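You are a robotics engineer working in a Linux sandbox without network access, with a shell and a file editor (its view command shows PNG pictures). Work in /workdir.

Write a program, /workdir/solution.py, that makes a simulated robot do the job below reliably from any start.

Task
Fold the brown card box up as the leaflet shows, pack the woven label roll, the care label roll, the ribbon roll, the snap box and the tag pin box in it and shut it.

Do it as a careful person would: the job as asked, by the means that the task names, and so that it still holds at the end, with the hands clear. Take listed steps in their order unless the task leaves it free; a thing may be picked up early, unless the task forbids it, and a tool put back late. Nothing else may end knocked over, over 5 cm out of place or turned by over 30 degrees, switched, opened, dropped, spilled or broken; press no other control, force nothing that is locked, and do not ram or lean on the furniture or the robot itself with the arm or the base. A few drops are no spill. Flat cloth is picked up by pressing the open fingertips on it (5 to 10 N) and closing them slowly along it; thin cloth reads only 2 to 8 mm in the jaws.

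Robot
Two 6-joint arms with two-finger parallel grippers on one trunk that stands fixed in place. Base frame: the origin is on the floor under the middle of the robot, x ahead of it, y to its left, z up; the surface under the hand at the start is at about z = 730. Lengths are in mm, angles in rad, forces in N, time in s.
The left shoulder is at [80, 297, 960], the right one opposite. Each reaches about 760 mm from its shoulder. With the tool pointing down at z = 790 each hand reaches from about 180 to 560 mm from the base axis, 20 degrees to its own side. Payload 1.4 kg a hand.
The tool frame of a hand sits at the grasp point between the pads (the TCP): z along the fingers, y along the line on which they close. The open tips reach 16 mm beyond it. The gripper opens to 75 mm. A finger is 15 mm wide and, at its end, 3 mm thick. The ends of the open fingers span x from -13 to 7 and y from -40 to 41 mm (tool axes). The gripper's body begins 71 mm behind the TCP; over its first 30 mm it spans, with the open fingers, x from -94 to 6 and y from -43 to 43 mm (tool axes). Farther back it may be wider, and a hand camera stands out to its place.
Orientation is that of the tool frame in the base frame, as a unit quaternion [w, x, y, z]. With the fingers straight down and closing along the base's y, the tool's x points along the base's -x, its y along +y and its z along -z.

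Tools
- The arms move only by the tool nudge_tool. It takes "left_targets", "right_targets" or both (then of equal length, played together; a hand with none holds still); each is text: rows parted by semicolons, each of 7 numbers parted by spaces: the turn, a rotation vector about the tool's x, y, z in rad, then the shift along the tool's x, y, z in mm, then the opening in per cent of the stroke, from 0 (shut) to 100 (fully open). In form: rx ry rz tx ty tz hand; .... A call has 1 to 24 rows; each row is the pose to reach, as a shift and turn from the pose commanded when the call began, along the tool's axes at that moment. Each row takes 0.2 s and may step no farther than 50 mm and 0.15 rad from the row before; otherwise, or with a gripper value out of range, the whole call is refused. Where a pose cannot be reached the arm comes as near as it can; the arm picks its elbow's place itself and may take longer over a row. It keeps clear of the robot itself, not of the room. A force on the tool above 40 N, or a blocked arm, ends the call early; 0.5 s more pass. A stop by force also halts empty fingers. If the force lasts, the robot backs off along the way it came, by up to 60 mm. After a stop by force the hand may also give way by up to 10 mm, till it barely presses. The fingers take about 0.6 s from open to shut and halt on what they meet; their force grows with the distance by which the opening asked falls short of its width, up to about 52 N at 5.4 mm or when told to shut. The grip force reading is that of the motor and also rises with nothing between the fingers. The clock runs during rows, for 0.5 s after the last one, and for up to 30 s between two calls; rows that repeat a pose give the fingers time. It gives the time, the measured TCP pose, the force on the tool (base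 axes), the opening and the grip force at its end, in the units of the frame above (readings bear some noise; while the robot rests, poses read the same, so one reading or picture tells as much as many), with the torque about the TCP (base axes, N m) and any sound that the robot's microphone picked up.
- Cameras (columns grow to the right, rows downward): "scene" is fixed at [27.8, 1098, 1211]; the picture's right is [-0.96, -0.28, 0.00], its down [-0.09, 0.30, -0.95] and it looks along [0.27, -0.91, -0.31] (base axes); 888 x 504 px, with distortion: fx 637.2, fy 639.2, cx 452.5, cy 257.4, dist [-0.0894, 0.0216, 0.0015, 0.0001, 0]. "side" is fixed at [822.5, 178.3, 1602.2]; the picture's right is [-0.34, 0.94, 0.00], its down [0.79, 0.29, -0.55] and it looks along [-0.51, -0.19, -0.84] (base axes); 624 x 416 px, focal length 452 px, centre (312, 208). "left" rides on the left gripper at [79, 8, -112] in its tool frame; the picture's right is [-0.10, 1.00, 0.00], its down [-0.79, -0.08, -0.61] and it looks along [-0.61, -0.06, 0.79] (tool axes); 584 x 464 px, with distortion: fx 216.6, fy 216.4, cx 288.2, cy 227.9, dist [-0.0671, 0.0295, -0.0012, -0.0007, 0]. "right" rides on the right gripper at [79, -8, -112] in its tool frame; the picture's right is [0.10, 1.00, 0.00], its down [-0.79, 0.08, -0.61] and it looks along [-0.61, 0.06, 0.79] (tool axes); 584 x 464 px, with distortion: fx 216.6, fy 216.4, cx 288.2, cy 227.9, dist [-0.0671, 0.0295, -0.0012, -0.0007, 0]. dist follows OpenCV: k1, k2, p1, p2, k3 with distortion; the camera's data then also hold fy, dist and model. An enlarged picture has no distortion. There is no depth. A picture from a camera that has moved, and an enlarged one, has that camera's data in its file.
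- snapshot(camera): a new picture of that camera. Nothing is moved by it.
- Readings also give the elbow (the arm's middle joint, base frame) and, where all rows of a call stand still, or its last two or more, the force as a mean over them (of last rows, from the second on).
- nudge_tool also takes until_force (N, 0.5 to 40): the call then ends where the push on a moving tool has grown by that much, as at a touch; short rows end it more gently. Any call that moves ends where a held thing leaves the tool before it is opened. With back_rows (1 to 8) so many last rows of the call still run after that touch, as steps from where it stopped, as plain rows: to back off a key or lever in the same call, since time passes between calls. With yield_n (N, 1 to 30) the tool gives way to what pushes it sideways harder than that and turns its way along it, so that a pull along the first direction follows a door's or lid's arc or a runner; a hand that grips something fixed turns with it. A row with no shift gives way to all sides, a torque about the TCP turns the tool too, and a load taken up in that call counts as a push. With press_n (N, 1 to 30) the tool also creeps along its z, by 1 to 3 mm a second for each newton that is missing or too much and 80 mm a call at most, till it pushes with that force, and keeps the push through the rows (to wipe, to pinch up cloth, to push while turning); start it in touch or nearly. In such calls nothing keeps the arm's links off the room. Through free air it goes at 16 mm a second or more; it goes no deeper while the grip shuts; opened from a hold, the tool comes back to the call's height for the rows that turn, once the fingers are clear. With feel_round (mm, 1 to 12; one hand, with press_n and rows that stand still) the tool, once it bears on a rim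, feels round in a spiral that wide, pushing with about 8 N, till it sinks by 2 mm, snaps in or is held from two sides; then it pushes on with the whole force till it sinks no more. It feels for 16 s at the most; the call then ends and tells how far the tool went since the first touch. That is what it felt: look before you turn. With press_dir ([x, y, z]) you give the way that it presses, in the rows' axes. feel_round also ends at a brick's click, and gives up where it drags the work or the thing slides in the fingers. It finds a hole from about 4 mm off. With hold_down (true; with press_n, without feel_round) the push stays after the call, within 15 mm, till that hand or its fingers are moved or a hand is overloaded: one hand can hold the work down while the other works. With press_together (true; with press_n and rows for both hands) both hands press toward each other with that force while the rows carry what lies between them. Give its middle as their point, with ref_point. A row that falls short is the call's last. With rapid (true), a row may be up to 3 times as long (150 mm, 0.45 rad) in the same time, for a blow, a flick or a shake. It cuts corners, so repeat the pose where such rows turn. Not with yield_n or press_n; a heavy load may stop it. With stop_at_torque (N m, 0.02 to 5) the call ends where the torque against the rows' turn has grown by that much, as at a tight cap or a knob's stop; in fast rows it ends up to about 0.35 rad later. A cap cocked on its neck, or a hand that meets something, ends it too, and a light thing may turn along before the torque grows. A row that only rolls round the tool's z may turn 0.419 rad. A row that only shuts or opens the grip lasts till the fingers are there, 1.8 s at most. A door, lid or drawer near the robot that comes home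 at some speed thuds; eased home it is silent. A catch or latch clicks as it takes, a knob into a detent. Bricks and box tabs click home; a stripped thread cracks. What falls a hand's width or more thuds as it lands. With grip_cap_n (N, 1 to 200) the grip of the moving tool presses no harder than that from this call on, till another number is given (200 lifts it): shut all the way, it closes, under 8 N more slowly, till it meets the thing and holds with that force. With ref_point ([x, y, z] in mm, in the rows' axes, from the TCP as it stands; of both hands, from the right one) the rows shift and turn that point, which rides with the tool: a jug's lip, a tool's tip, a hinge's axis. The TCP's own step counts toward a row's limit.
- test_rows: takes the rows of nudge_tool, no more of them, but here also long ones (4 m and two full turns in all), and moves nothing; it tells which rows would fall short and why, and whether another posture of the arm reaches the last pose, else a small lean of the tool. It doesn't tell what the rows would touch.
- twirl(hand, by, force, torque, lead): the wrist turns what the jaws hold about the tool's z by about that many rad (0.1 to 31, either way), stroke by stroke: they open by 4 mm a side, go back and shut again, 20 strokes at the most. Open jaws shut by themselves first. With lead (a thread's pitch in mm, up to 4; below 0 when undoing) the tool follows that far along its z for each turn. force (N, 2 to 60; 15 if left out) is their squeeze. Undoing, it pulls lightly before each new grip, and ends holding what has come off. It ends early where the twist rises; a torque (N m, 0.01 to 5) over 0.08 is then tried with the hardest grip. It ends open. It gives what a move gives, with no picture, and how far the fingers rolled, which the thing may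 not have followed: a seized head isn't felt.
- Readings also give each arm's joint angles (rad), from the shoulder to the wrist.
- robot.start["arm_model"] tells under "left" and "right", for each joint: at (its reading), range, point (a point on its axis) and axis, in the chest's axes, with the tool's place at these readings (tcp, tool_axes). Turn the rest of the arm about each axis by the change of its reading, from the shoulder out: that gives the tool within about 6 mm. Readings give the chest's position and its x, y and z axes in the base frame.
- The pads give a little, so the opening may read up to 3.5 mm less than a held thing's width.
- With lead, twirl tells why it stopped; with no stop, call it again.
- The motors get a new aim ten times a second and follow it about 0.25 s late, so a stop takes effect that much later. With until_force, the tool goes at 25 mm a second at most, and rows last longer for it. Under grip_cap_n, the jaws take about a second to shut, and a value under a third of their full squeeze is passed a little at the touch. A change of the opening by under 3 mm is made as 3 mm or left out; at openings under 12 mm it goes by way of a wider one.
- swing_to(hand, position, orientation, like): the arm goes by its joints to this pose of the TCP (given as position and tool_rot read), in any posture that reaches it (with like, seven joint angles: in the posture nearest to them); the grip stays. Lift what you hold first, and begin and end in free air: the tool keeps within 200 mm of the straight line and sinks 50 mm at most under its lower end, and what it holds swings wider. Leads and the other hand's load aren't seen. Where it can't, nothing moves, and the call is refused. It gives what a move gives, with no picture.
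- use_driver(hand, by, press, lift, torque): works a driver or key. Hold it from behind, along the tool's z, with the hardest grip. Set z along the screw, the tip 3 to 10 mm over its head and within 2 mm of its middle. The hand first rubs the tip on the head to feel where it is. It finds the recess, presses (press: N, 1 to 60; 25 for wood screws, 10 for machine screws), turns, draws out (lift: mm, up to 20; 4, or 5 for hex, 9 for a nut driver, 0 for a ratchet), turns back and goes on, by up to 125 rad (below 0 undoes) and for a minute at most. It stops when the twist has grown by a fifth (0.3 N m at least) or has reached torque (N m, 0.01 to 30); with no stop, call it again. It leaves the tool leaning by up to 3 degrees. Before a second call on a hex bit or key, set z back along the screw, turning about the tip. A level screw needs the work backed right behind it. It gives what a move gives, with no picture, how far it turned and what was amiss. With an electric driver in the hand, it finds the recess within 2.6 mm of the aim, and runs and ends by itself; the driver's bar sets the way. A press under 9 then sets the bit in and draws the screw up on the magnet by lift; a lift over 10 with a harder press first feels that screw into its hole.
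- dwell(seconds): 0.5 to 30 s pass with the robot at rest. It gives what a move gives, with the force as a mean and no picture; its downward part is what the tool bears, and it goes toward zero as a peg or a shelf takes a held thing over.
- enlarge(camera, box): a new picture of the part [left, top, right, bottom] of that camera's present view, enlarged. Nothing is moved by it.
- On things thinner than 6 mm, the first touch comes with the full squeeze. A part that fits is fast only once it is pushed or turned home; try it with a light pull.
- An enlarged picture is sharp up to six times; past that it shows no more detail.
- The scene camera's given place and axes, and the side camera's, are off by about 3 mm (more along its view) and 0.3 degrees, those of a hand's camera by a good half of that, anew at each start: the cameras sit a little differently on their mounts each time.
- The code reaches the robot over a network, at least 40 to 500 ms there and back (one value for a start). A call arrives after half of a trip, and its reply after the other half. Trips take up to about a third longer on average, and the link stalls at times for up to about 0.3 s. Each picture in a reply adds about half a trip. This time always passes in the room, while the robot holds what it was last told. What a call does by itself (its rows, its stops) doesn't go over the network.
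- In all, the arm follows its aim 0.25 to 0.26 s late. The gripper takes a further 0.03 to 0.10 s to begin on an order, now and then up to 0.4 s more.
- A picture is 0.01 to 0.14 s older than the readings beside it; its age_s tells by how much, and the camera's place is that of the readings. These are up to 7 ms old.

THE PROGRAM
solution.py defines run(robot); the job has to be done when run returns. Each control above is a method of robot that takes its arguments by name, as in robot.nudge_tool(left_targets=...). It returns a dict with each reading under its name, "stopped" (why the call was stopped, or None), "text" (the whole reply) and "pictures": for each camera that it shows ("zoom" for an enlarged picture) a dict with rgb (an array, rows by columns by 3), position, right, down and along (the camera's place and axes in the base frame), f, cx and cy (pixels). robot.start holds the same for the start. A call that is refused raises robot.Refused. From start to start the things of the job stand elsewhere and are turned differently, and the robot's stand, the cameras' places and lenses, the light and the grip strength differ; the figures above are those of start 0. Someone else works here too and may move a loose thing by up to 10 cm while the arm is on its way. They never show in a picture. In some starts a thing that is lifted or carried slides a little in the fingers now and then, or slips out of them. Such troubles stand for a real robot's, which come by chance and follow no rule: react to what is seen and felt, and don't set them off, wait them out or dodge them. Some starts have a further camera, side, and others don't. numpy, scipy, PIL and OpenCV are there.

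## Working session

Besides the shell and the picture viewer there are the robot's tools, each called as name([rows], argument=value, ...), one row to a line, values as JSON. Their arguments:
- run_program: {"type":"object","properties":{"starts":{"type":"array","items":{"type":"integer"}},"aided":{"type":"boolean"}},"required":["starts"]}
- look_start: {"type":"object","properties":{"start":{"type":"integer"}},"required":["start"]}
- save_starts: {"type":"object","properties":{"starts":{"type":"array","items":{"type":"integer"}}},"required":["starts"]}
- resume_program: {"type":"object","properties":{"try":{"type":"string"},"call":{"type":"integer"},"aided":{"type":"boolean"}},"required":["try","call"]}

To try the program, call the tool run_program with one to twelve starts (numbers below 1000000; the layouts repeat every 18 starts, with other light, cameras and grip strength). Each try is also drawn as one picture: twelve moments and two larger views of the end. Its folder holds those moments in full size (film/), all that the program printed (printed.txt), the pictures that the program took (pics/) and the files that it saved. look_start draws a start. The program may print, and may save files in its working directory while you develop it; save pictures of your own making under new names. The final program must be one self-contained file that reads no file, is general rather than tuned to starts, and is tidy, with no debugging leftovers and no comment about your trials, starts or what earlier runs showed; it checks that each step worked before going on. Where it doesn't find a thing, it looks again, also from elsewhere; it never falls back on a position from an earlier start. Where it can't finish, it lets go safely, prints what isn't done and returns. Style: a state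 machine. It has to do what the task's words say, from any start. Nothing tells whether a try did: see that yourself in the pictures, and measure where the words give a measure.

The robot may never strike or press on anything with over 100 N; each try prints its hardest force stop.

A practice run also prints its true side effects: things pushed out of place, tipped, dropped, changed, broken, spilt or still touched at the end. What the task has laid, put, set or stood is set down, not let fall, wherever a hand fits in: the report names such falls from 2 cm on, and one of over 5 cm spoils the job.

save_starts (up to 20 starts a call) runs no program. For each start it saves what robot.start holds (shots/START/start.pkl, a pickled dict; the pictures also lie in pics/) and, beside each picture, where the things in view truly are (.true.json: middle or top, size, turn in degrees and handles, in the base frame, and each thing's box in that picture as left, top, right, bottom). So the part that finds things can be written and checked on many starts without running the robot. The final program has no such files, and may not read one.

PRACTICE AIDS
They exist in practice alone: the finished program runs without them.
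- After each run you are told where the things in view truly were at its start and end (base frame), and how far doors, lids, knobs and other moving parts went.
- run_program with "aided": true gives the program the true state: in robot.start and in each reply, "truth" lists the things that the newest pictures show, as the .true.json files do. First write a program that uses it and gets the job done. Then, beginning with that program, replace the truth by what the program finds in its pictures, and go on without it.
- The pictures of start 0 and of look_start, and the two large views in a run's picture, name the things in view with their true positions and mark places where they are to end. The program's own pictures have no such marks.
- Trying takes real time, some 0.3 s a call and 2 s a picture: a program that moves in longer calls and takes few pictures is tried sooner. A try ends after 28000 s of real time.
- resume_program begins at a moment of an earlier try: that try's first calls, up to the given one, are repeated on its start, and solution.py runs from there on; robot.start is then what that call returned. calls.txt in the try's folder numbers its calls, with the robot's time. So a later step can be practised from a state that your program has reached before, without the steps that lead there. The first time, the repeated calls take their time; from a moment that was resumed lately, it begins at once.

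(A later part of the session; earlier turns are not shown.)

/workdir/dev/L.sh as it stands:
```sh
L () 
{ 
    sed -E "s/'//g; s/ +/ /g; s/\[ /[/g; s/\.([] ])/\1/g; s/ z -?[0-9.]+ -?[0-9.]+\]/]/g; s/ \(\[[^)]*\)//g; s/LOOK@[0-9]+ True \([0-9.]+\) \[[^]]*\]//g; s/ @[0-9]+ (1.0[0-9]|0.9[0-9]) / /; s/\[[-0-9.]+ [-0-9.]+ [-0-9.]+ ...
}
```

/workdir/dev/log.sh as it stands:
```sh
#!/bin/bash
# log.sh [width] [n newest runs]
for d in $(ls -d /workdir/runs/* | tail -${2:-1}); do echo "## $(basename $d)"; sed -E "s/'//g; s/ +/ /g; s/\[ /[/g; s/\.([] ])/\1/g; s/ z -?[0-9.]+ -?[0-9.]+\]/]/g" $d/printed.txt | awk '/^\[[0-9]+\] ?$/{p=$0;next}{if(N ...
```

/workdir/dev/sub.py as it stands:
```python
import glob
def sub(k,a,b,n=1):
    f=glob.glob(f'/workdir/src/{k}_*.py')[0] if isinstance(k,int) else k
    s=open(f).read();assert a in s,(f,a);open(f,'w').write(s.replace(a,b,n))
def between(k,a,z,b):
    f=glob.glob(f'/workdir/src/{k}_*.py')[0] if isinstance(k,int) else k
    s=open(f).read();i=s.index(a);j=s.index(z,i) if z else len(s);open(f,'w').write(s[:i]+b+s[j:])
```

```bash
cd /workdir; . dev/L.sh; L runs/071_start4 170 | grep -vE "pick_up|hold |set_down" | head -8; dev/log.sh 130 1 | sed -n '/lid True/,$p' | head -30
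```

```text
[455]> prise flap R s24 (0,0,-1) (0.1 z-2 w75) (0.3 z-3 w74) (-0.1 z-3 w59) (0.4 z-3 w48) = False  384,22,183 flap=7/6
[469]> bend flap 125 R s25 (55,-0.15,-1) L s10 gap23 BLOCK [4 11 9 26 -9 2] [3 -2 1 8 -3 -0] STOP@473 stopped in row 11 (left hand): the arm w
cover: stopped: stopped in row 11 (left hand): the arm was blocked (hand on something outside); the commanded pose is now the measured one
> withdraw  384,22,183 flap=8/6
[482]> prise flap R s25 (-25,0.15,-1) (0.5 z-2 w75) (0.8 z-3 w75) (0.3 z-2 w58) (0.9 z-2 w47) = False  384,20,182 flap=10/9
[496]> bend flap 125 R s25 (25,0,-1) L s9 gap25  383,22,183 flap=61/62
[511]> lift_back R s25 (right wing,-15,-1) L s24 gap25  383,21,183 back=19 lid=0/-0 rw=92/90
[685]> lid True R s25 (0,0.3,-1) L s-1 (40,0,-1) gap84 
 90/67/58 bel0 r lag[-3 6] F[-1 -5] [-2.9 -3.1 -0.6] 
 91/67/58 bel0 r lag[-2 6] F[-1 -3] [-2.9 -3.1 -0.6] 
 91/67/58 bel0 r lag[-2 6] F[-1 -1] [-2.9 -3.1 -0.6] 
 90/68/93 bel68 r lag[6 3] F[-5 -0] l lag[-5 1] F[5 -2] [-3.1 -4.1 0.3] 
 90/68/94 bel68 r lag[6 3] F[-4 -0] l lag[-5 1] F[3 -2] [-3.1 -4.1 0.3] 
 90/69/98 bel68 r lag[5 1] F[-4 -0] l lag[-2 -2] F[3 -1] [-3.1 -4.1 0.3] 
 90/75/102 bel68 r lag[1 -3] F[-3 0] l lag[-4 -7] F[3 0] [-3.1 -3.1 0.3] 
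 90/76/98 bel68 r lag[1 -1] F[-2 -1] l lag[-1 -3] F[2 0] [-3.1 -3.1 0.3] 
 88/95/84 bel68 r lag[-10 8] F[0 -19] [1.9 1.9 0.3]
[715] @721 0.98 414,-55,176 back=86/87 lid=95/96 flap=91/84
DONE 722 1325.8
```

```bash
cd /workdir; . dev/L.sh; L runs/071_start4 190 | sed -n '9,40p' | grep -vE "pick_up \([a-z ,0-9.]*\)$|hold .* s1[0-9]$" | head -16
```

```text
[523]> lid False R s25 (0,0,-1) L s25 (0,0,-1) gap112  382,20,183 back=43/42 lid=0/1
> pick_up (woven label roll,right,0,0) MISS@541 wlr
pack: the woven label roll has moved
> withdraw  383,19,183 
pack: the woven label roll has moved
> withdraw  417,-52,177 
> set_down  None way n23 zmax90 s12 to [416 -78 733] wlr [0 26]  419,-52,177 wlr [4 30]
[581]hold care label roll slot (right,31,0) s8
> set_down  None way n8 zmax89 s25 to [474 -79 733] clr [-56 24]  419,-52,177 
[603]hold ribbon roll slot (left,16,5.5) s5
> set_down  None way n17 zmax62 s25 to [362 -73 733] rr [56 24]  417,-52,177 
[625]hold snap box slot (left,42,4.71) s-11
hold snap box spot (left,47,4.71) s7
> pick_up (snap box,left,47,4.71) ITEM@630 sb 1.45 [-1 -10] -6.5
> set_down  way n8 zmax32 s23 to [555 199 730]
> set_down  None way n14 zmax62 s25 to [381 -23 733] sb [38 -27]  418,-51,177 MISS@663 wlr
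```

```bash
cd /workdir && ls && wc -l src/* && cat e.sh && cat build.py
```

```text
build.py
dev
e.sh
mont.py
pics
runs
shots
solution.py
src
start0
v
   216 src/1_base.py
   237 src/2_pictures.py
    58 src/3_finding.py
   122 src/4_rig.py
   246 src/5_cell.py
   390 src/6_folding.py
   169 src/7_packing.py
   174 src/8_job.py
  1612 total
#!/bin/bash
# edit src with python on stdin (sub/between available), then rebuild
cd /workdir; python3 -c "exec(open('dev/sub.py').read());import sys;exec(sys.stdin.read())" && python3 build.py "$@"
"""python3 build.py [dev key=value ...]: join src/*.py into solution.py (tidy; with dev, hooks are appended)."""
import ast,glob,re,sys,io,tokenize,textwrap
W=110
class Fix(ast._Unparser):
    def visit_BinOp(s,n):
        if isinstance(n.op,ast.Pow) and isinstance(n.right,ast.Constant):
            with s.require_parens(ast._Precedence.POWER,n):
                s.set_precedence(ast._Precedence.POWER.next(),n.left);s.traverse(n.left);s.write('**');s.traverse(n.right)
        else: super().visit_BinOp(n)
    def visit_Return(s,n):
        s.fill('return')
        if n.value:
            s.write(' ')
            if isinstance(n.value,ast.Tuple) and len(n.value.elts)>1: s.items_view(s.traverse,n.value.elts)
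            else: s.traverse(n.value)
    def visit_Assign(s,n):
        if isinstance(n.value,ast.Tuple) and isinstance(n.targets[0],ast.Tuple):
            s.fill();s.items_view(s.traverse,n.targets[0].elts);s.write(' = ');s.items_view(s.traverse,n.value.elts)
        else: super().visit_Assign(n)
    def visit_Call(s,n):
        if len(n.args)==1 and not n.keywords and isinstance(n.args[0],ast.GeneratorExp):
            s.set_precedence(ast._Precedence.ATOM,n.func);s.traverse(n.func);s.traverse(n.args[0])
        else: super().visit_Call(n)
def toks(t):
    d=0;out=[]
    try:
        for k in tokenize.generate_tokens(io.StringIO(t).readline):
            if k.type==tokenize.OP and k.string in ')]}': d-=1
            out.append((k,d))
            if k.type==tokenize.OP and k.string in '([{': d+=1
    except tokenize.TokenError: pass
    return out
def pieces(t):
    T=toks(t);top=[k for k,d in T if d==0]
    if any(k.string=='for' for k in top):
        f=[k.start[1] for k in top if k.string=='for'][0];c=[k.start[1] for k in top if k.string in('for','if') and k.start[1]>=f];kind='for'
    elif any(k.string==',' and k.type==tokenize.OP for k in top): c=[k.end[1] for k in top if k.string==',' and k.type==tokenize.OP];kind=','
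    else:
        kind='op';c=[]
        for ops in(('if','else'),('or',),('and',),('+','-'),('&','|'),('*','@','/')):
            c=[k.start[1] for k in top if k.string in ops and t[k.start[1]-1:k.start[1]]==' ' and t[k.end[1]:k.end[1]+1]==' ']
            if c: break
    return [t[a:b].strip() for a,b in zip([0]+c,c+[len(t)]) if t[a:b].strip()],kind
def inner(t,ind):
    if len(ind+t)<=W: return [ind+t]
    P,kind=pieces(t)
    if len(P)==1: return wrapline(t,ind,True)
    if kind==',' and max(map(len,P))<24: 
        out=[ind+P[0]]
        for p in P[1:]:
            if len(out[-1])+1+len(p)<=W: out[-1]+=' '+p
            else: out.append(ind+p)
        return out
    if kind==',' and not P[-1].endswith(',') and not P[-1].startswith('*'): P[-1]+=','
    return [l for p in P for l in([ind+p] if len(ind+p)<=W else inner(p,ind) if len(pieces(p.rstrip(','))[0])>1 and kind!=',' else wrapline(p,ind,True))]
def wrapline(t,ind,nested=False):
    if len(ind+t)<=W: return [ind+t]
    T=toks(t);pairs=[];a=None
    for k,d in T:
        if d==0 and k.type==tokenize.OP and k.string in '([{': a=k.end[1]
        if d==0 and k.type==tokenize.OP and k.string in ')]}': pairs.append((a,k.start[1]))
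    good=[p for p in pairs if len(ind)+p[0]<=W and len(ind)+len(t)-p[1]<=W and p[1]-p[0]>len(t)*.45]
    m=None if nested else re.match(r'(return |(?:el)?if |while |[\w.,\[\] ]+? [-+*&|]?= )(.*?)(:?)$',t)
    if not good and m: return [ind+m[1]+'(']+inner(m[2],ind+'    ')+[ind+')'+m[3]]
    good=good or [p for p in pairs if p[1]>p[0]]
    if not good: return [ind+t]
    a,b=max(good,key=lambda p:p[1]-p[0]);return [ind+t[:a]]+inner(t[a:b],ind+'    ')+[ind+t[b:]]
def tidy(src):
    out=[];doc=False;prev=''
    for line in Fix().visit(ast.parse(src)).split('\n'):
        t=line.strip();ind=line[:len(line)-len(line.lstrip())];q=t.count('"""')
        if doc or q: out.append(line);doc^=q==1;prev=t if not doc else prev;continue
        if not t: continue
        m=re.match(r'''['"]([§#]) (.*)['"]$''',t);head=t.startswith(('def ','class ','@'))
        top=[l for l in out if l and not l.startswith((' ',')',']','}','#'))]
        last=out[-1] if out else ''
        if m and m[1]=='§': out+=['','','# '+'-'*(W-2),'# '+m[2],'# '+'-'*(W-2)];continue
        if last.startswith('# -'): out+=['','']if head else ['']
        elif last.strip().startswith(('@','#')): pass
        elif not ind and(head or top and top[-1].startswith(('def ','class '))): out+=['','']
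        elif head and not last.endswith(':'): out.append('')
        elif head and last.strip().startswith('class'): pass
        elif ind and closed(out,ind): out.append('')
        elif not ind and(m or t.startswith('import ') and(last.endswith('"""') or t=='import cv2') or last.startswith('from scipy') and not t.startswith('from')): out.append('')
        out+=[ind+'# '+l for l in textwrap.wrap(m[2],W-2-len(ind))] if m else wrapline(t,ind)
    return '\n'.join(out)+'\n'
def closed(out,ind):
    """a nested def has just ended"""
    if len(out[-1])-len(out[-1].lstrip())<=len(ind) and not out[-1].strip().startswith((')',']','}')): return False
    for l in out[::-1]:
        if l.strip() and len(l)-len(l.lstrip())<=len(ind) and not l.strip().startswith((')',']','}')): return l.startswith(ind+'def ')
def source(): return ''.join(open(f).read() for f in sorted(glob.glob('/workdir/src/*.py')))
if __name__=='__main__':
    src=source();t=tidy(src)
    strip=lambda s:re.sub(r"Expr\(value=Constant\(value=['\"][§#] .*?['\"]\)\), ",'',ast.dump(ast.parse(s)))
    assert strip(src)==strip(t),'format changed the code'
    open('/workdir/dev/prog.py','w').write(t)
    if 'dev' in sys.argv: t+='\nOPT=%r\n'%dict(a.split('=',1) for a in sys.argv[2:])+open('/workdir/dev/tail.py').read()
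    if len(sys.argv)>1: open('/workdir/solution.py','w').write(t)
    print(t.count('\n'),'lines; long:',[i+1 for i,l in enumerate(tidy(src).split('\n')) if len(l)>W])
```

```bash
cd /workdir && cat src/1_base.py src/4_rig.py
```

```text
"""Fold the brown card box, pack the three rolls and the two small boxes in it, and shut it.

Lengths are in mm, forces in N, arm angles in rad and crease angles in degrees (0 is flat).
The arms are soft, so a push is made by commanding the joints past the pose by load over stiffness.
Folded card springs back to about 0.6 of its fold, so a crease that has to stand is overfolded.
"""
import re
from collections import Counter, namedtuple
from contextlib import suppress
from functools import cached_property
from itertools import product
import cv2
import numpy as np
from scipy.spatial.distance import cdist
from scipy.spatial.transform import Rotation
HANDS=('left','right')
OTHER={'left':'right','right':'left'}
MIRROR={'left':-1.0,'right':1.0}
TABLE=730.0
UP=np.array([0,0,1.0])
OPEN=75.0
class Trouble(Exception):
    """A step could not go on as planned."""
class Moved(Trouble):
    """A thing is no longer where the step was planned for it."""
"§ Geometry"
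def unit(v):
    v=np.asarray(v,float);return v/np.linalg.norm(v)
def wrap(angle): return (angle+np.pi)%(2*np.pi)-np.pi
def cos_sin(degrees): return np.cos(np.radians(degrees)),np.sin(np.radians(degrees))
def rot_x(a):
    c,s=np.cos(a),np.sin(a);return np.array([[1,0,0],[0,c,-s],[0,s,c]])
def rot_y(a):
    c,s=np.cos(a),np.sin(a);return np.array([[c,0,s],[0,1,0],[-s,0,c]])
def rot_z(a):
    c,s=np.cos(a),np.sin(a);return np.array([[c,-s,0],[s,c,0],[0,0,1]])
def from_rotvec(v): return Rotation.from_rotvec(v).as_matrix()
def to_rotvec(R): return Rotation.from_matrix(R).as_rotvec()
def frame(R=np.eye(3),p=(0,0,0)):
    T=np.eye(4);T[:3,:3]=R;T[:3,3]=p;return T
def twist_frame(x): return frame(from_rotvec(x[:3]),x[3:6])
def axes_frame(y,z,p): return frame(np.stack([np.cross(y,z),y,z],1),p)
def inverse(T): return frame(T[:3,:3].T,-T[:3,:3].T@T[:3,3])
def apply(T,points): return np.asarray(points)@T[:3,:3].T+T[:3,3]
def between(A,B,t):
    turn=from_rotvec(t*to_rotvec(A[:3,:3].T@B[:3,:3]))
    return frame(A[:3,:3]@turn,A[:3,3]+t*(B[:3,3]-A[:3,3]))
def apart(A,B):
    """Distance and angle between two poses."""
    cosine=(np.trace(A[:3,:3].T@B[:3,:3])-1)/2
    return np.linalg.norm(A[:3,3]-B[:3,3]),np.arccos(np.clip(cosine,-1,1))
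def raised(T,height): return frame(p=height*UP)@T
def backed(T,distance): return T@frame(p=[0,0,-distance])
def yaw_of(T): return np.arctan2(T[1,0],T[0,0])
def tip_of(T): return T[:3,3]+16*T[:3,2]
def tool(tip,z,x):
    """The pose with the fingertips at tip, pointing along z, with the tool's x nearest to x."""
    z=unit(z);return axes_frame(unit(np.cross(z,x)),z,np.asarray(tip,float)-16*z)
def leaning(hand,tip,out=0,side=0,roll=0):
    """A pose at tip that leans outward and sideways (as tangents) and is rolled off the arm's plane."""
    radial=unit([tip[0]-60,tip[1]+MIRROR[hand]*300,0]);across=np.cross(UP,radial)
    return tool(tip,out*radial+side*across-UP,-np.cos(roll)*radial-np.sin(roll)*across)
"§ Arm model"
JOINT_LOW=np.array([-2.583,-1.536,0.035,-1.536,0.035,-2.059])
JOINT_HIGH=np.array([3.019,2.059,3.054,1.536,3.107,2.059])
STIFFNESS=np.array([80,80,80,10,10,10.0])
FRICTION=np.array([7.3,6.5,6.5,14,13.5,13])/1000
LOAD_FRICTION=np.array([2.3,2.3,2.4,10,12,10])/1000
BIAS=np.array([0,-2,-4.5,0,1,1])/1000
SAG=np.array([0,8,0,25,25,10])/1000
UPPER_ARM,FOREARM,WRIST=264.0,252.24,74.0
FLANGE=np.array([44,0,166.3])
def arm_chain(hand,q):
    """The tool's pose, and a point and the direction of each joint axis."""
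    m=MIRROR[hand];base=np.array([60,-m*300,960.0]);swing=rot_z(m*q[0])
    shoulder=base+swing@[20,0,0]
    elbow=shoulder+swing@rot_y(q[1])@[0,0,UPPER_ARM]
    cuff=elbow+swing@rot_y(q[1]+q[2]-0.24)@[0,0,FOREARM]
    pitched=swing@rot_y(q[1]+q[2]+q[3]);wrist=cuff+pitched@[0,0,WRIST]
    R=pitched@rot_x(m*(q[4]-np.pi/2))@rot_z(m*q[5])
    axes=[m*UP,swing[:,1],swing[:,1],swing[:,1],m*pitched[:,0],m*R[:,2]]
    return frame(R,wrist+R@FLANGE),np.array([base,shoulder,elbow,cuff,wrist,wrist]),np.array(axes)
def forward(hand,q): return arm_chain(hand,q)[0]
def solve_arm(hand,T):
    """Joint angles for a tool pose, or None if it is out of reach."""
    m=MIRROR[hand];wrist=T[:3,3]-T[:3,:3]@FLANGE-[60,-m*300,960.0]
    yaw=np.arctan2(wrist[1],wrist[0]);R=rot_z(-yaw)@T[:3,:3]
    pitch=(np.arctan2(R[0,2],R[2,2])+np.pi/4)%(2*np.pi)-np.pi/4
    tilt=-np.arcsin(np.clip(R[1,2],-1,1));rest=rot_x(-tilt)@rot_y(-pitch)@R
    out=np.hypot(wrist[0],wrist[1])-20-WRIST*np.sin(pitch);up=wrist[2]-WRIST*np.cos(pitch)
    cosine=(out**2+up**2-UPPER_ARM**2-FOREARM**2)/(2*UPPER_ARM*FOREARM)
    if abs(cosine)>1: return None
    elbow=np.arccos(cosine)
    lift=np.arctan2(out,up)-np.arctan2(FOREARM*np.sin(elbow),UPPER_ARM+FOREARM*cosine)
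    roll=np.arctan2(rest[1,0],rest[0,0])
    return np.array([m*yaw,lift,elbow+0.24,pitch-lift-elbow-0.24,np.pi/2+m*tilt,m*roll])
def joint_margin(q): return -9 if q is None else min((q-JOINT_LOW).min(),(JOINT_HIGH-q).min())
def point_jacobian(hand,q,point):
    _,points,axes=arm_chain(hand,q);return np.cross(axes,point-points).T
def compliance(hand,q,point):
    """How far a point of the hand gives way, in mm per newton."""
    J=point_jacobian(hand,q,point);return J/STIFFNESS@J.T/1000
def load_torques(hand,q,wrench):
    T,points,axes=arm_chain(hand,q)
    return np.cross(axes,T[:3,3]-points)@wrench[:3]/1000+axes@wrench[3:]
def weight_torques(hand,q):
    T,points,axes=arm_chain(hand,q);torques=np.zeros(6)
    centres=[*((points[1:4]+points[2:5])/2),apply(T,[-30,0,-105])]
    for centre,mass,n in zip(centres,(1.3,1.0,0.45,0.9),(2,3,4,6)):
        torques[:n]+=(np.cross(centre-points[:n],-9.81*mass*UP)*axes[:n]).sum(1)/1000
    return torques
def read_pose(reply,hand):
    return frame(Rotation.from_quat(np.roll(reply[hand+'_tool_rot'],-1)).as_matrix(),reply[hand+'_position'])
"§ The box and its contents"
"# The box's frame lies in the middle of its floor: x towards the right side, y towards the lid."
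Panel=namedtuple('Panel','parent pivot axis outline')
def mirrored(outline): return [(-x,y) for x,y in outline[::-1]]
def symmetric(half): return half+mirrored(half)
SIDE=[(96.5,-63.5),(141.7,-63.5),(141.7,63.5),(96.5,63.5)]
FRONT_EAR=[(99.5,-63.3),(99.5,-122),(129.5,-122),(139.7,-102),(139.7,-63.3)]
BACK_EAR=[(139.7,63.3),(139.7,95),(129.5,115.5),(99.5,115.5),(99.5,63.3)]
WING=[(92.5,117.7),(99,118.5),(107,124),(115,133),(122,144),(129,158),(129,213.5),(92.5,227.7)]
INNER_HALF=[(35,-162),(37.5,-165),(69,-165),(71,-162),(91,-162),(93.5,-118.2)]
PANELS={
 'floor':Panel(None,None,None,symmetric([(96.5,-66.5),(96.5,66.5)])),
 'right side':Panel('floor',(96.5,0),(0,-1),SIDE),'left side':Panel('floor',(-96.5,0),(0,1),mirrored(SIDE)),
 'right front ear':Panel('right side',(0,-63.3),(-1,0),FRONT_EAR),'left front ear':Panel('left side',(0,-63.3),(-1,0),mirrored(FRONT_EAR)),
 'right back ear':Panel('right side',(0,63.3),(1,0),BACK_EAR),'left back ear':Panel('left side',(0,63.3),(1,0),mirrored(BACK_EAR)),
 'front':Panel('floor',(0,-66.5),(-1,0),symmetric([(98,-111.5),(98,-72),(96.5,-66.5)])),
 'top':Panel('front',(0,-111.5),(-1,0),symmetric([(93.5,-118.2),(93.5,-111.5)])),
 'inner':Panel('top',(0,-118.2),(-1,0),symmetric(INNER_HALF)),
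 'back':Panel('floor',(0,66.5),(1,0),symmetric([(96.5,66.5),(96.5,111.6)])),
 'lid':Panel('back',(0,111.6),(1,0),symmetric([(92.5,111.6),(92.5,234.6)])),
 'right wing':Panel('lid',(92.5,0),(0,-1),WING),'left wing':Panel('lid',(-92.5,0),(0,1),mirrored(WING)),
 'flap':Panel('lid',(0,234.6),(1,0),symmetric([(87,234.6),(75.5,271.3)])),
}
NAMES=list(PANELS)
CREASES=NAMES[1:]
SIDES=('right side','left side')
EARS=('right front ear','left front ear','right back ear','left back ear')
WINGS=('right wing','left wing')
FRONT_WALL=('front','top','inner')
COVER=('back','lid','flap')+WINGS
HALF_CARD=1.5
"# A roll's size is its diameter twice; slots are places for the item in the box's frame."
ROLL_SLOTS=((-56,24),(0,26),(56,24))
CARTON_SLOTS=((-38,-27),(38,-27))
Item=namedtuple('Item','size height is_round colour slots')
ITEMS={'woven label roll':Item((46,46),18,True,'black',ROLL_SLOTS),'care label roll':Item((46,46),20,True,'white',ROLL_SLOTS),'ribbon roll':Item((42,42),17,True,'red',ROLL_SLOTS),
 'snap box':Item((52,36),20,False,'blue',CARTON_SLOTS),'tag pin box':Item((52,36),20,False,'green',CARTON_SLOTS)}
def carried_by(name):
    """Indices of a panel and of all panels that hang on it."""
    children=[n for n in CREASES if PANELS[n].parent==name]
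    return [NAMES.index(name)]+[i for child in children for i in carried_by(child)]
CARRIED={name:carried_by(name) for name in NAMES}
def outline_of(name,z=0.0):
    return np.array([(x,y,z) for x,y in PANELS[name].outline])
def panel_frames(angles):
    """For each panel, the map from the flat blank to the folded box."""
    frames={'floor':np.eye(4)}
    for name in CREASES:
        parent,pivot,axis,_=PANELS[name];pivot=np.array([*pivot,0.0]);angle=np.radians(angles.get(name,0))
        R=rot_x(axis[0]*angle) if axis[0] else rot_y(axis[1]*angle)
        frames[name]=frames[parent]@frame(R,pivot-R@pivot)
    return frames
def fold_points(frames,panels,points):
    T=np.array([frames[name] for name in NAMES])[panels]
    return np.einsum('nij,nj->ni',T[:,:3,:3],points)+T[:,:3,3]
def box_frame(pose): return frame(rot_z(pose[2]),[pose[0],pose[1],TABLE+HALF_CARD])
def sample_rims(step=5.0):
    """Points round every panel: the panel's index, the point, the rim's direction and its normal."""
    rows=[]
    for index,name in enumerate(NAMES):
        corners=outline_of(name);following=np.roll(corners,-1,0);sense=np.sign(np.cross(corners,following)[:,2].sum())
        for a,b in zip(corners,following):
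            length=np.linalg.norm(b-a);along=(b-a)/length;n=int(round(length/step))
            rows+=[[index,*(a+(i+0.5)/n*(b-a)),*along,*(sense*np.cross(along,UP))] for i in range(n)]
    rows=np.array(rows);return rows[:,0].astype(int),rows[:,1:4],rows[:,4:7],rows[:,7:10]
def sample_faces(step=12.0):
    """Points all over every panel: the panel's index and the point."""
    rows=[]
    for index,name in enumerate(NAMES):
        corners=np.float32(PANELS[name].outline)
        ticks=[np.linspace(a,b,int((b-a)/step)+2) for a,b in zip(corners.min(0),corners.max(0))]
        rows+=[[index,*p,0] for p in product(*ticks) if cv2.pointPolygonTest(corners,p,True)>-1]
    rows=np.array(rows,float);return rows[:,0].astype(int),rows[:,1:]
BLANK_CORNER=np.array([-150,-170])
def paint_blank():
    """The flat blank at 1 mm a pixel, with each panel's index."""
    labels=np.full((450,300),-1,np.int16)
    for index,name in enumerate(NAMES): cv2.fillPoly(labels,[np.int32(np.round(PANELS[name].outline-BLANK_CORNER))],index)
    return labels
def is_hidden(frames,eye,points):
    """Which points in the box's frame lie behind some panel when seen from eye."""
    T=np.array([frames[name] for name in NAMES]);local=(np.r_[[eye],points]-T[:,None,:3,3])@T[:,:3,:3]
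    start,end=local[:,:1],local[:,1:];behind=(start[...,2]*end[...,2]<0)&(np.abs(end[...,2])>2.5)
    share=start[...,2:]/np.where(behind[...,None],start[...,2:]-end[...,2:],np.inf)
    x,y=np.moveaxis(np.int32(np.clip((start+share*(end-start))[...,:2]-BLANK_CORNER+0.5,0,[299,449])),-1,0)
    return(behind&(BLANK[y,x]==np.arange(len(NAMES))[:,None])).any(0)
BLANK=paint_blank()
RIM_PANEL,RIM_POINT,RIM_ALONG,RIM_NORMAL=sample_rims()
FACE_PANEL,FACE_POINT=sample_faces()
def item_outline(name,grow=0.0):
    """The item's outline about its middle, at the height of its underside."""
    item=ITEMS[name];half=np.array(item.size)/2+grow
    if item.is_round: corners=np.c_[cos_sin(np.arange(0,360,15))]
    else: corners=np.array([(1,1),(-1,1),(-1,-1),(1,-1)])
    return np.c_[corners*half,np.zeros(len(corners))]
def item_distance(name,place,points):
    """Signed distance of points from an item whose underside is centred on the frame place."""
    item=ITEMS[name];local=apply(inverse(place),points)
    if item.is_round: side=np.hypot(local[...,0],local[...,1])-item.size[0]/2
    else:
        over=np.abs(local[...,:2])-np.array(item.size)/2
        side=np.linalg.norm(np.maximum(over,0),axis=-1)+np.minimum(over.max(-1),0)
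    return np.maximum(side,local[...,2]-item.height)
"§ Moving the soft arms"
class Step(namedtuple('Step','pose width force point',defaults=(None,None,None))):
    """A tool pose with the jaws' opening, and the force that the hand is to put on a point."""
    def wrench(self):
        if self.force is None: return np.zeros(6)
        point=tip_of(self.pose) if self.point is None else self.point
        return np.r_[self.force,np.cross((point-self.pose[:3,3])/1000,self.force)]
    def adding(self,force): return self._replace(force=force+(0 if self.force is None else self.force))
    def slack(self): return self._replace(force=None)
    def up(self,height): return Step(raised(self.pose,height),self.width)
    def back(self,distance): return Step(backed(self.pose,distance),self.width)
Row=namedtuple('Row','q wrench width')
def rows_text(origin,poses,widths):
    rows=[]
    for T,width in zip(poses,widths):
        D=inverse(origin)@T;percent=np.clip(100*width/OPEN,0,100)
        rows.append(' '.join(f'{v:.5f}' for v in(*to_rotvec(D[:3,:3]),*D[:3,3],percent)))
    return '; '.join(rows)
def split_long_rows(last,targets):
    """Cut each hand's (pose, width) targets into rows that are short enough, keeping the hands in step."""
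    rows={hand:[] for hand in targets};last=dict(last)
    for together in zip(*targets.values()):
        spans=np.array([apart(last[hand],T) for hand,(T,_) in zip(targets,together)])
        n=int((spans/[49,0.147]).max())+1
        for hand,(T,width) in zip(targets,together):
            rows[hand]+=[(between(last[hand],T,(i+1)/n),width) for i in range(n)];last[hand]=T
    return rows
class Rig:
    """Both arms. It keeps account of what was commanded, as all motion is relative to that."""
    def __init__(self,robot):
        self.robot=robot;self.reply=robot.start;self.belief=Belief(robot.start)
        self.commanded={hand:read_pose(self.reply,hand) for hand in HANDS}
        self.wanted={hand:Row(self.joints(hand),np.zeros(6),OPEN) for hand in HANDS}
        self.heading={hand:np.zeros(6) for hand in HANDS}
        self.adrift=set();self.clicks=0
    def call(self,name,**arguments):
        try: reply=getattr(self.robot,name)(**arguments)
        except self.robot.Refused as refusal: raise Trouble(f'{name} was refused: {refusal}') from refusal
        if 'left_position' in reply: self.reply=reply
        self.clicks+=sum(line.count('click') for line in re.findall('heard:.*',reply['text']))
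        return reply
    def snapshot(self,camera):
        return self.belief.picture(camera,self.call('snapshot',camera=camera)['pictures'][camera])
    def joints(self,hand):
        fine=solve_arm(hand,read_pose(self.reply,hand));coarse=np.delete(self.reply[hand+'_joint angles'],2)
        return fine if fine is not None and np.abs(fine-coarse).max()<0.004 else coarse
    def opening(self,hand): return self.reply[hand+'_gripper_width']
    def pose(self,hand): return self.belief.true_pose(hand,self.joints(hand))
    def aim(self,hand): return self.belief.true_pose(hand,self.wanted[hand].q)
    def reached(self,hand,step):
        """Where the step's point of contact has really got to."""
        return apply(self.pose(hand)@inverse(step.pose),tip_of(step.pose) if step.point is None else step.point)
    def command_for(self,hand,row,most):
        """The pose to command so that the arm, with its friction, bears the row's load at the row's angles."""
        torques=load_torques(hand,row.q,row.wrench)
        friction=(FRICTION+LOAD_FRICTION*np.abs(torques-weight_torques(hand,row.q)))*self.heading[hand]+BIAS
        room=(most-friction*np.sign(torques))*STIFFNESS/np.maximum(np.abs(torques),1e-9)
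        q=row.q+friction+min(1,room.min())*torques/STIFFNESS
        return forward(hand,np.clip(q,JOINT_LOW+0.002,JOINT_HIGH-0.002))
    def take_stock(self):
        """After a stop both hands are commanded to where they are."""
        self.adrift=set(HANDS)
        for hand in HANDS:
            self.commanded[hand]=read_pose(self.reply,hand);self.heading[hand]=np.zeros(6)
            self.wanted[hand]=Row(self.joints(hand),np.zeros(6),self.wanted[hand].width)
    def send(self,targets,carrying=False,**options):
        """Play (pose, width) targets. Card that slips from the jaws is no trouble; a carried item is."""
        rows=split_long_rows(self.commanded,targets)
        while left:=len(next(iter(rows.values()))):
            n=-(-left//-(-left//24))
            texts={hand+'_targets':rows_text(self.commanded[hand],*zip(*rows[hand][:n])) for hand in rows}
            reply=self.call('nudge_tool',**texts,**options)
            if reply['stopped'] and(carrying or 'left the tool' not in reply['text']):
                self.take_stock();raise Trouble(f"stopped: {reply['stopped']}")
            if reply['stopped']:
                n=int(re.search(r'in row (\d+)',reply['text'])[1])-1
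                rest={hand:rows.get(hand,[(self.commanded[hand],self.wanted[hand].width)]*left)[n:] for hand in HANDS}
                self.commanded={hand:read_pose(reply,hand) for hand in HANDS};self.adrift=set(HANDS)
                rows=split_long_rows(self.commanded,rest);continue
            self.commanded.update({hand:rows[hand][n-1][0] for hand in rows})
            self.check_reach(reply,rows);rows={hand:rows[hand][n:] for hand in rows}
    def check_reach(self,reply,hands):
        misses=[float(mm) for mm in re.findall(r'short by ([\d.]+) mm',reply['text'])]
        if misses: self.adrift|=set(hands)
        if misses and max(misses)>14:
            for hand in hands:
                self.wanted[hand]=self.wanted[hand]._replace(q=self.joints(hand))
                self.commanded[hand]=self.command_for(hand,self.wanted[hand],0.17)
            raise Trouble('a pose was out of reach')
    def realign(self):
        """Give hands whose commanded pose is in doubt an absolute one. They must be in free air."""
        for hand in sorted(self.adrift):
            q=self.wanted[hand].q;T=forward(hand,q);turn=np.roll(Rotation.from_matrix(T[:3,:3]).as_quat(),1)
            self.adrift.discard(hand)
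            self.call('swing_to',hand=hand,position=T[:3,3].tolist(),orientation=turn.tolist(),like=np.insert(q,2,0).tolist())
            self.commanded[hand]=T;self.heading[hand]=np.zeros(6)
    def play(self,paths,hold=0,**options):
        """Play each hand's rows together, and keep the last for hold more rows."""
        n=max(len(path) for path in paths.values())+hold;targets={hand:[] for hand in paths}
        for hand,path in paths.items():
            for i,row in enumerate(path+path[-1:]*(n-len(path))):
                self.heading[hand]=np.clip(self.heading[hand]+(row.q-self.wanted[hand].q)/0.003,-1,1)
                self.wanted[hand]=row
                targets[hand].append((self.command_for(hand,row,0.175 if i==n-1 else 0.28),row.width))
        self.send(targets,**options)
    def line(self,hand,steps,speed=80,turn=0.6):
        """Rows that go straight from step to step."""
        rows=[];start=self.aim(hand);_,load,width=self.wanted[hand]
        for step in steps:
            width=width if step.width is None else step.width;change=step.wrench()-load;distance,angle=apart(start,step.pose)
            n=int(max(5*distance/speed,5*angle/turn,np.linalg.norm(change)/7)-1e-4)+1
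            for t in np.arange(1,n+1)/n:
                q=self.belief.motor_angles(hand,between(start,step.pose,t))
                if joint_margin(q)<0: raise Trouble(f'the {hand} hand cannot reach {step.pose[:3,3].round()}')
                rows.append(Row(q,load+t*change,width))
            start,load=step.pose,load+change
        return rows
    def move(self,hand,steps,speed=80,turn=0.6,hold=0,**options):
        self.play({hand:self.line(hand,steps,speed,turn)},hold,**options)
    def move_both(self,steps,speed=80,hold=0,**options):
        self.play({hand:self.line(hand,steps[hand],speed) for hand in steps},hold,**options)
    def stay(self,hand,rows,**options): self.play({hand:[self.wanted[hand]]*rows},**options)
```

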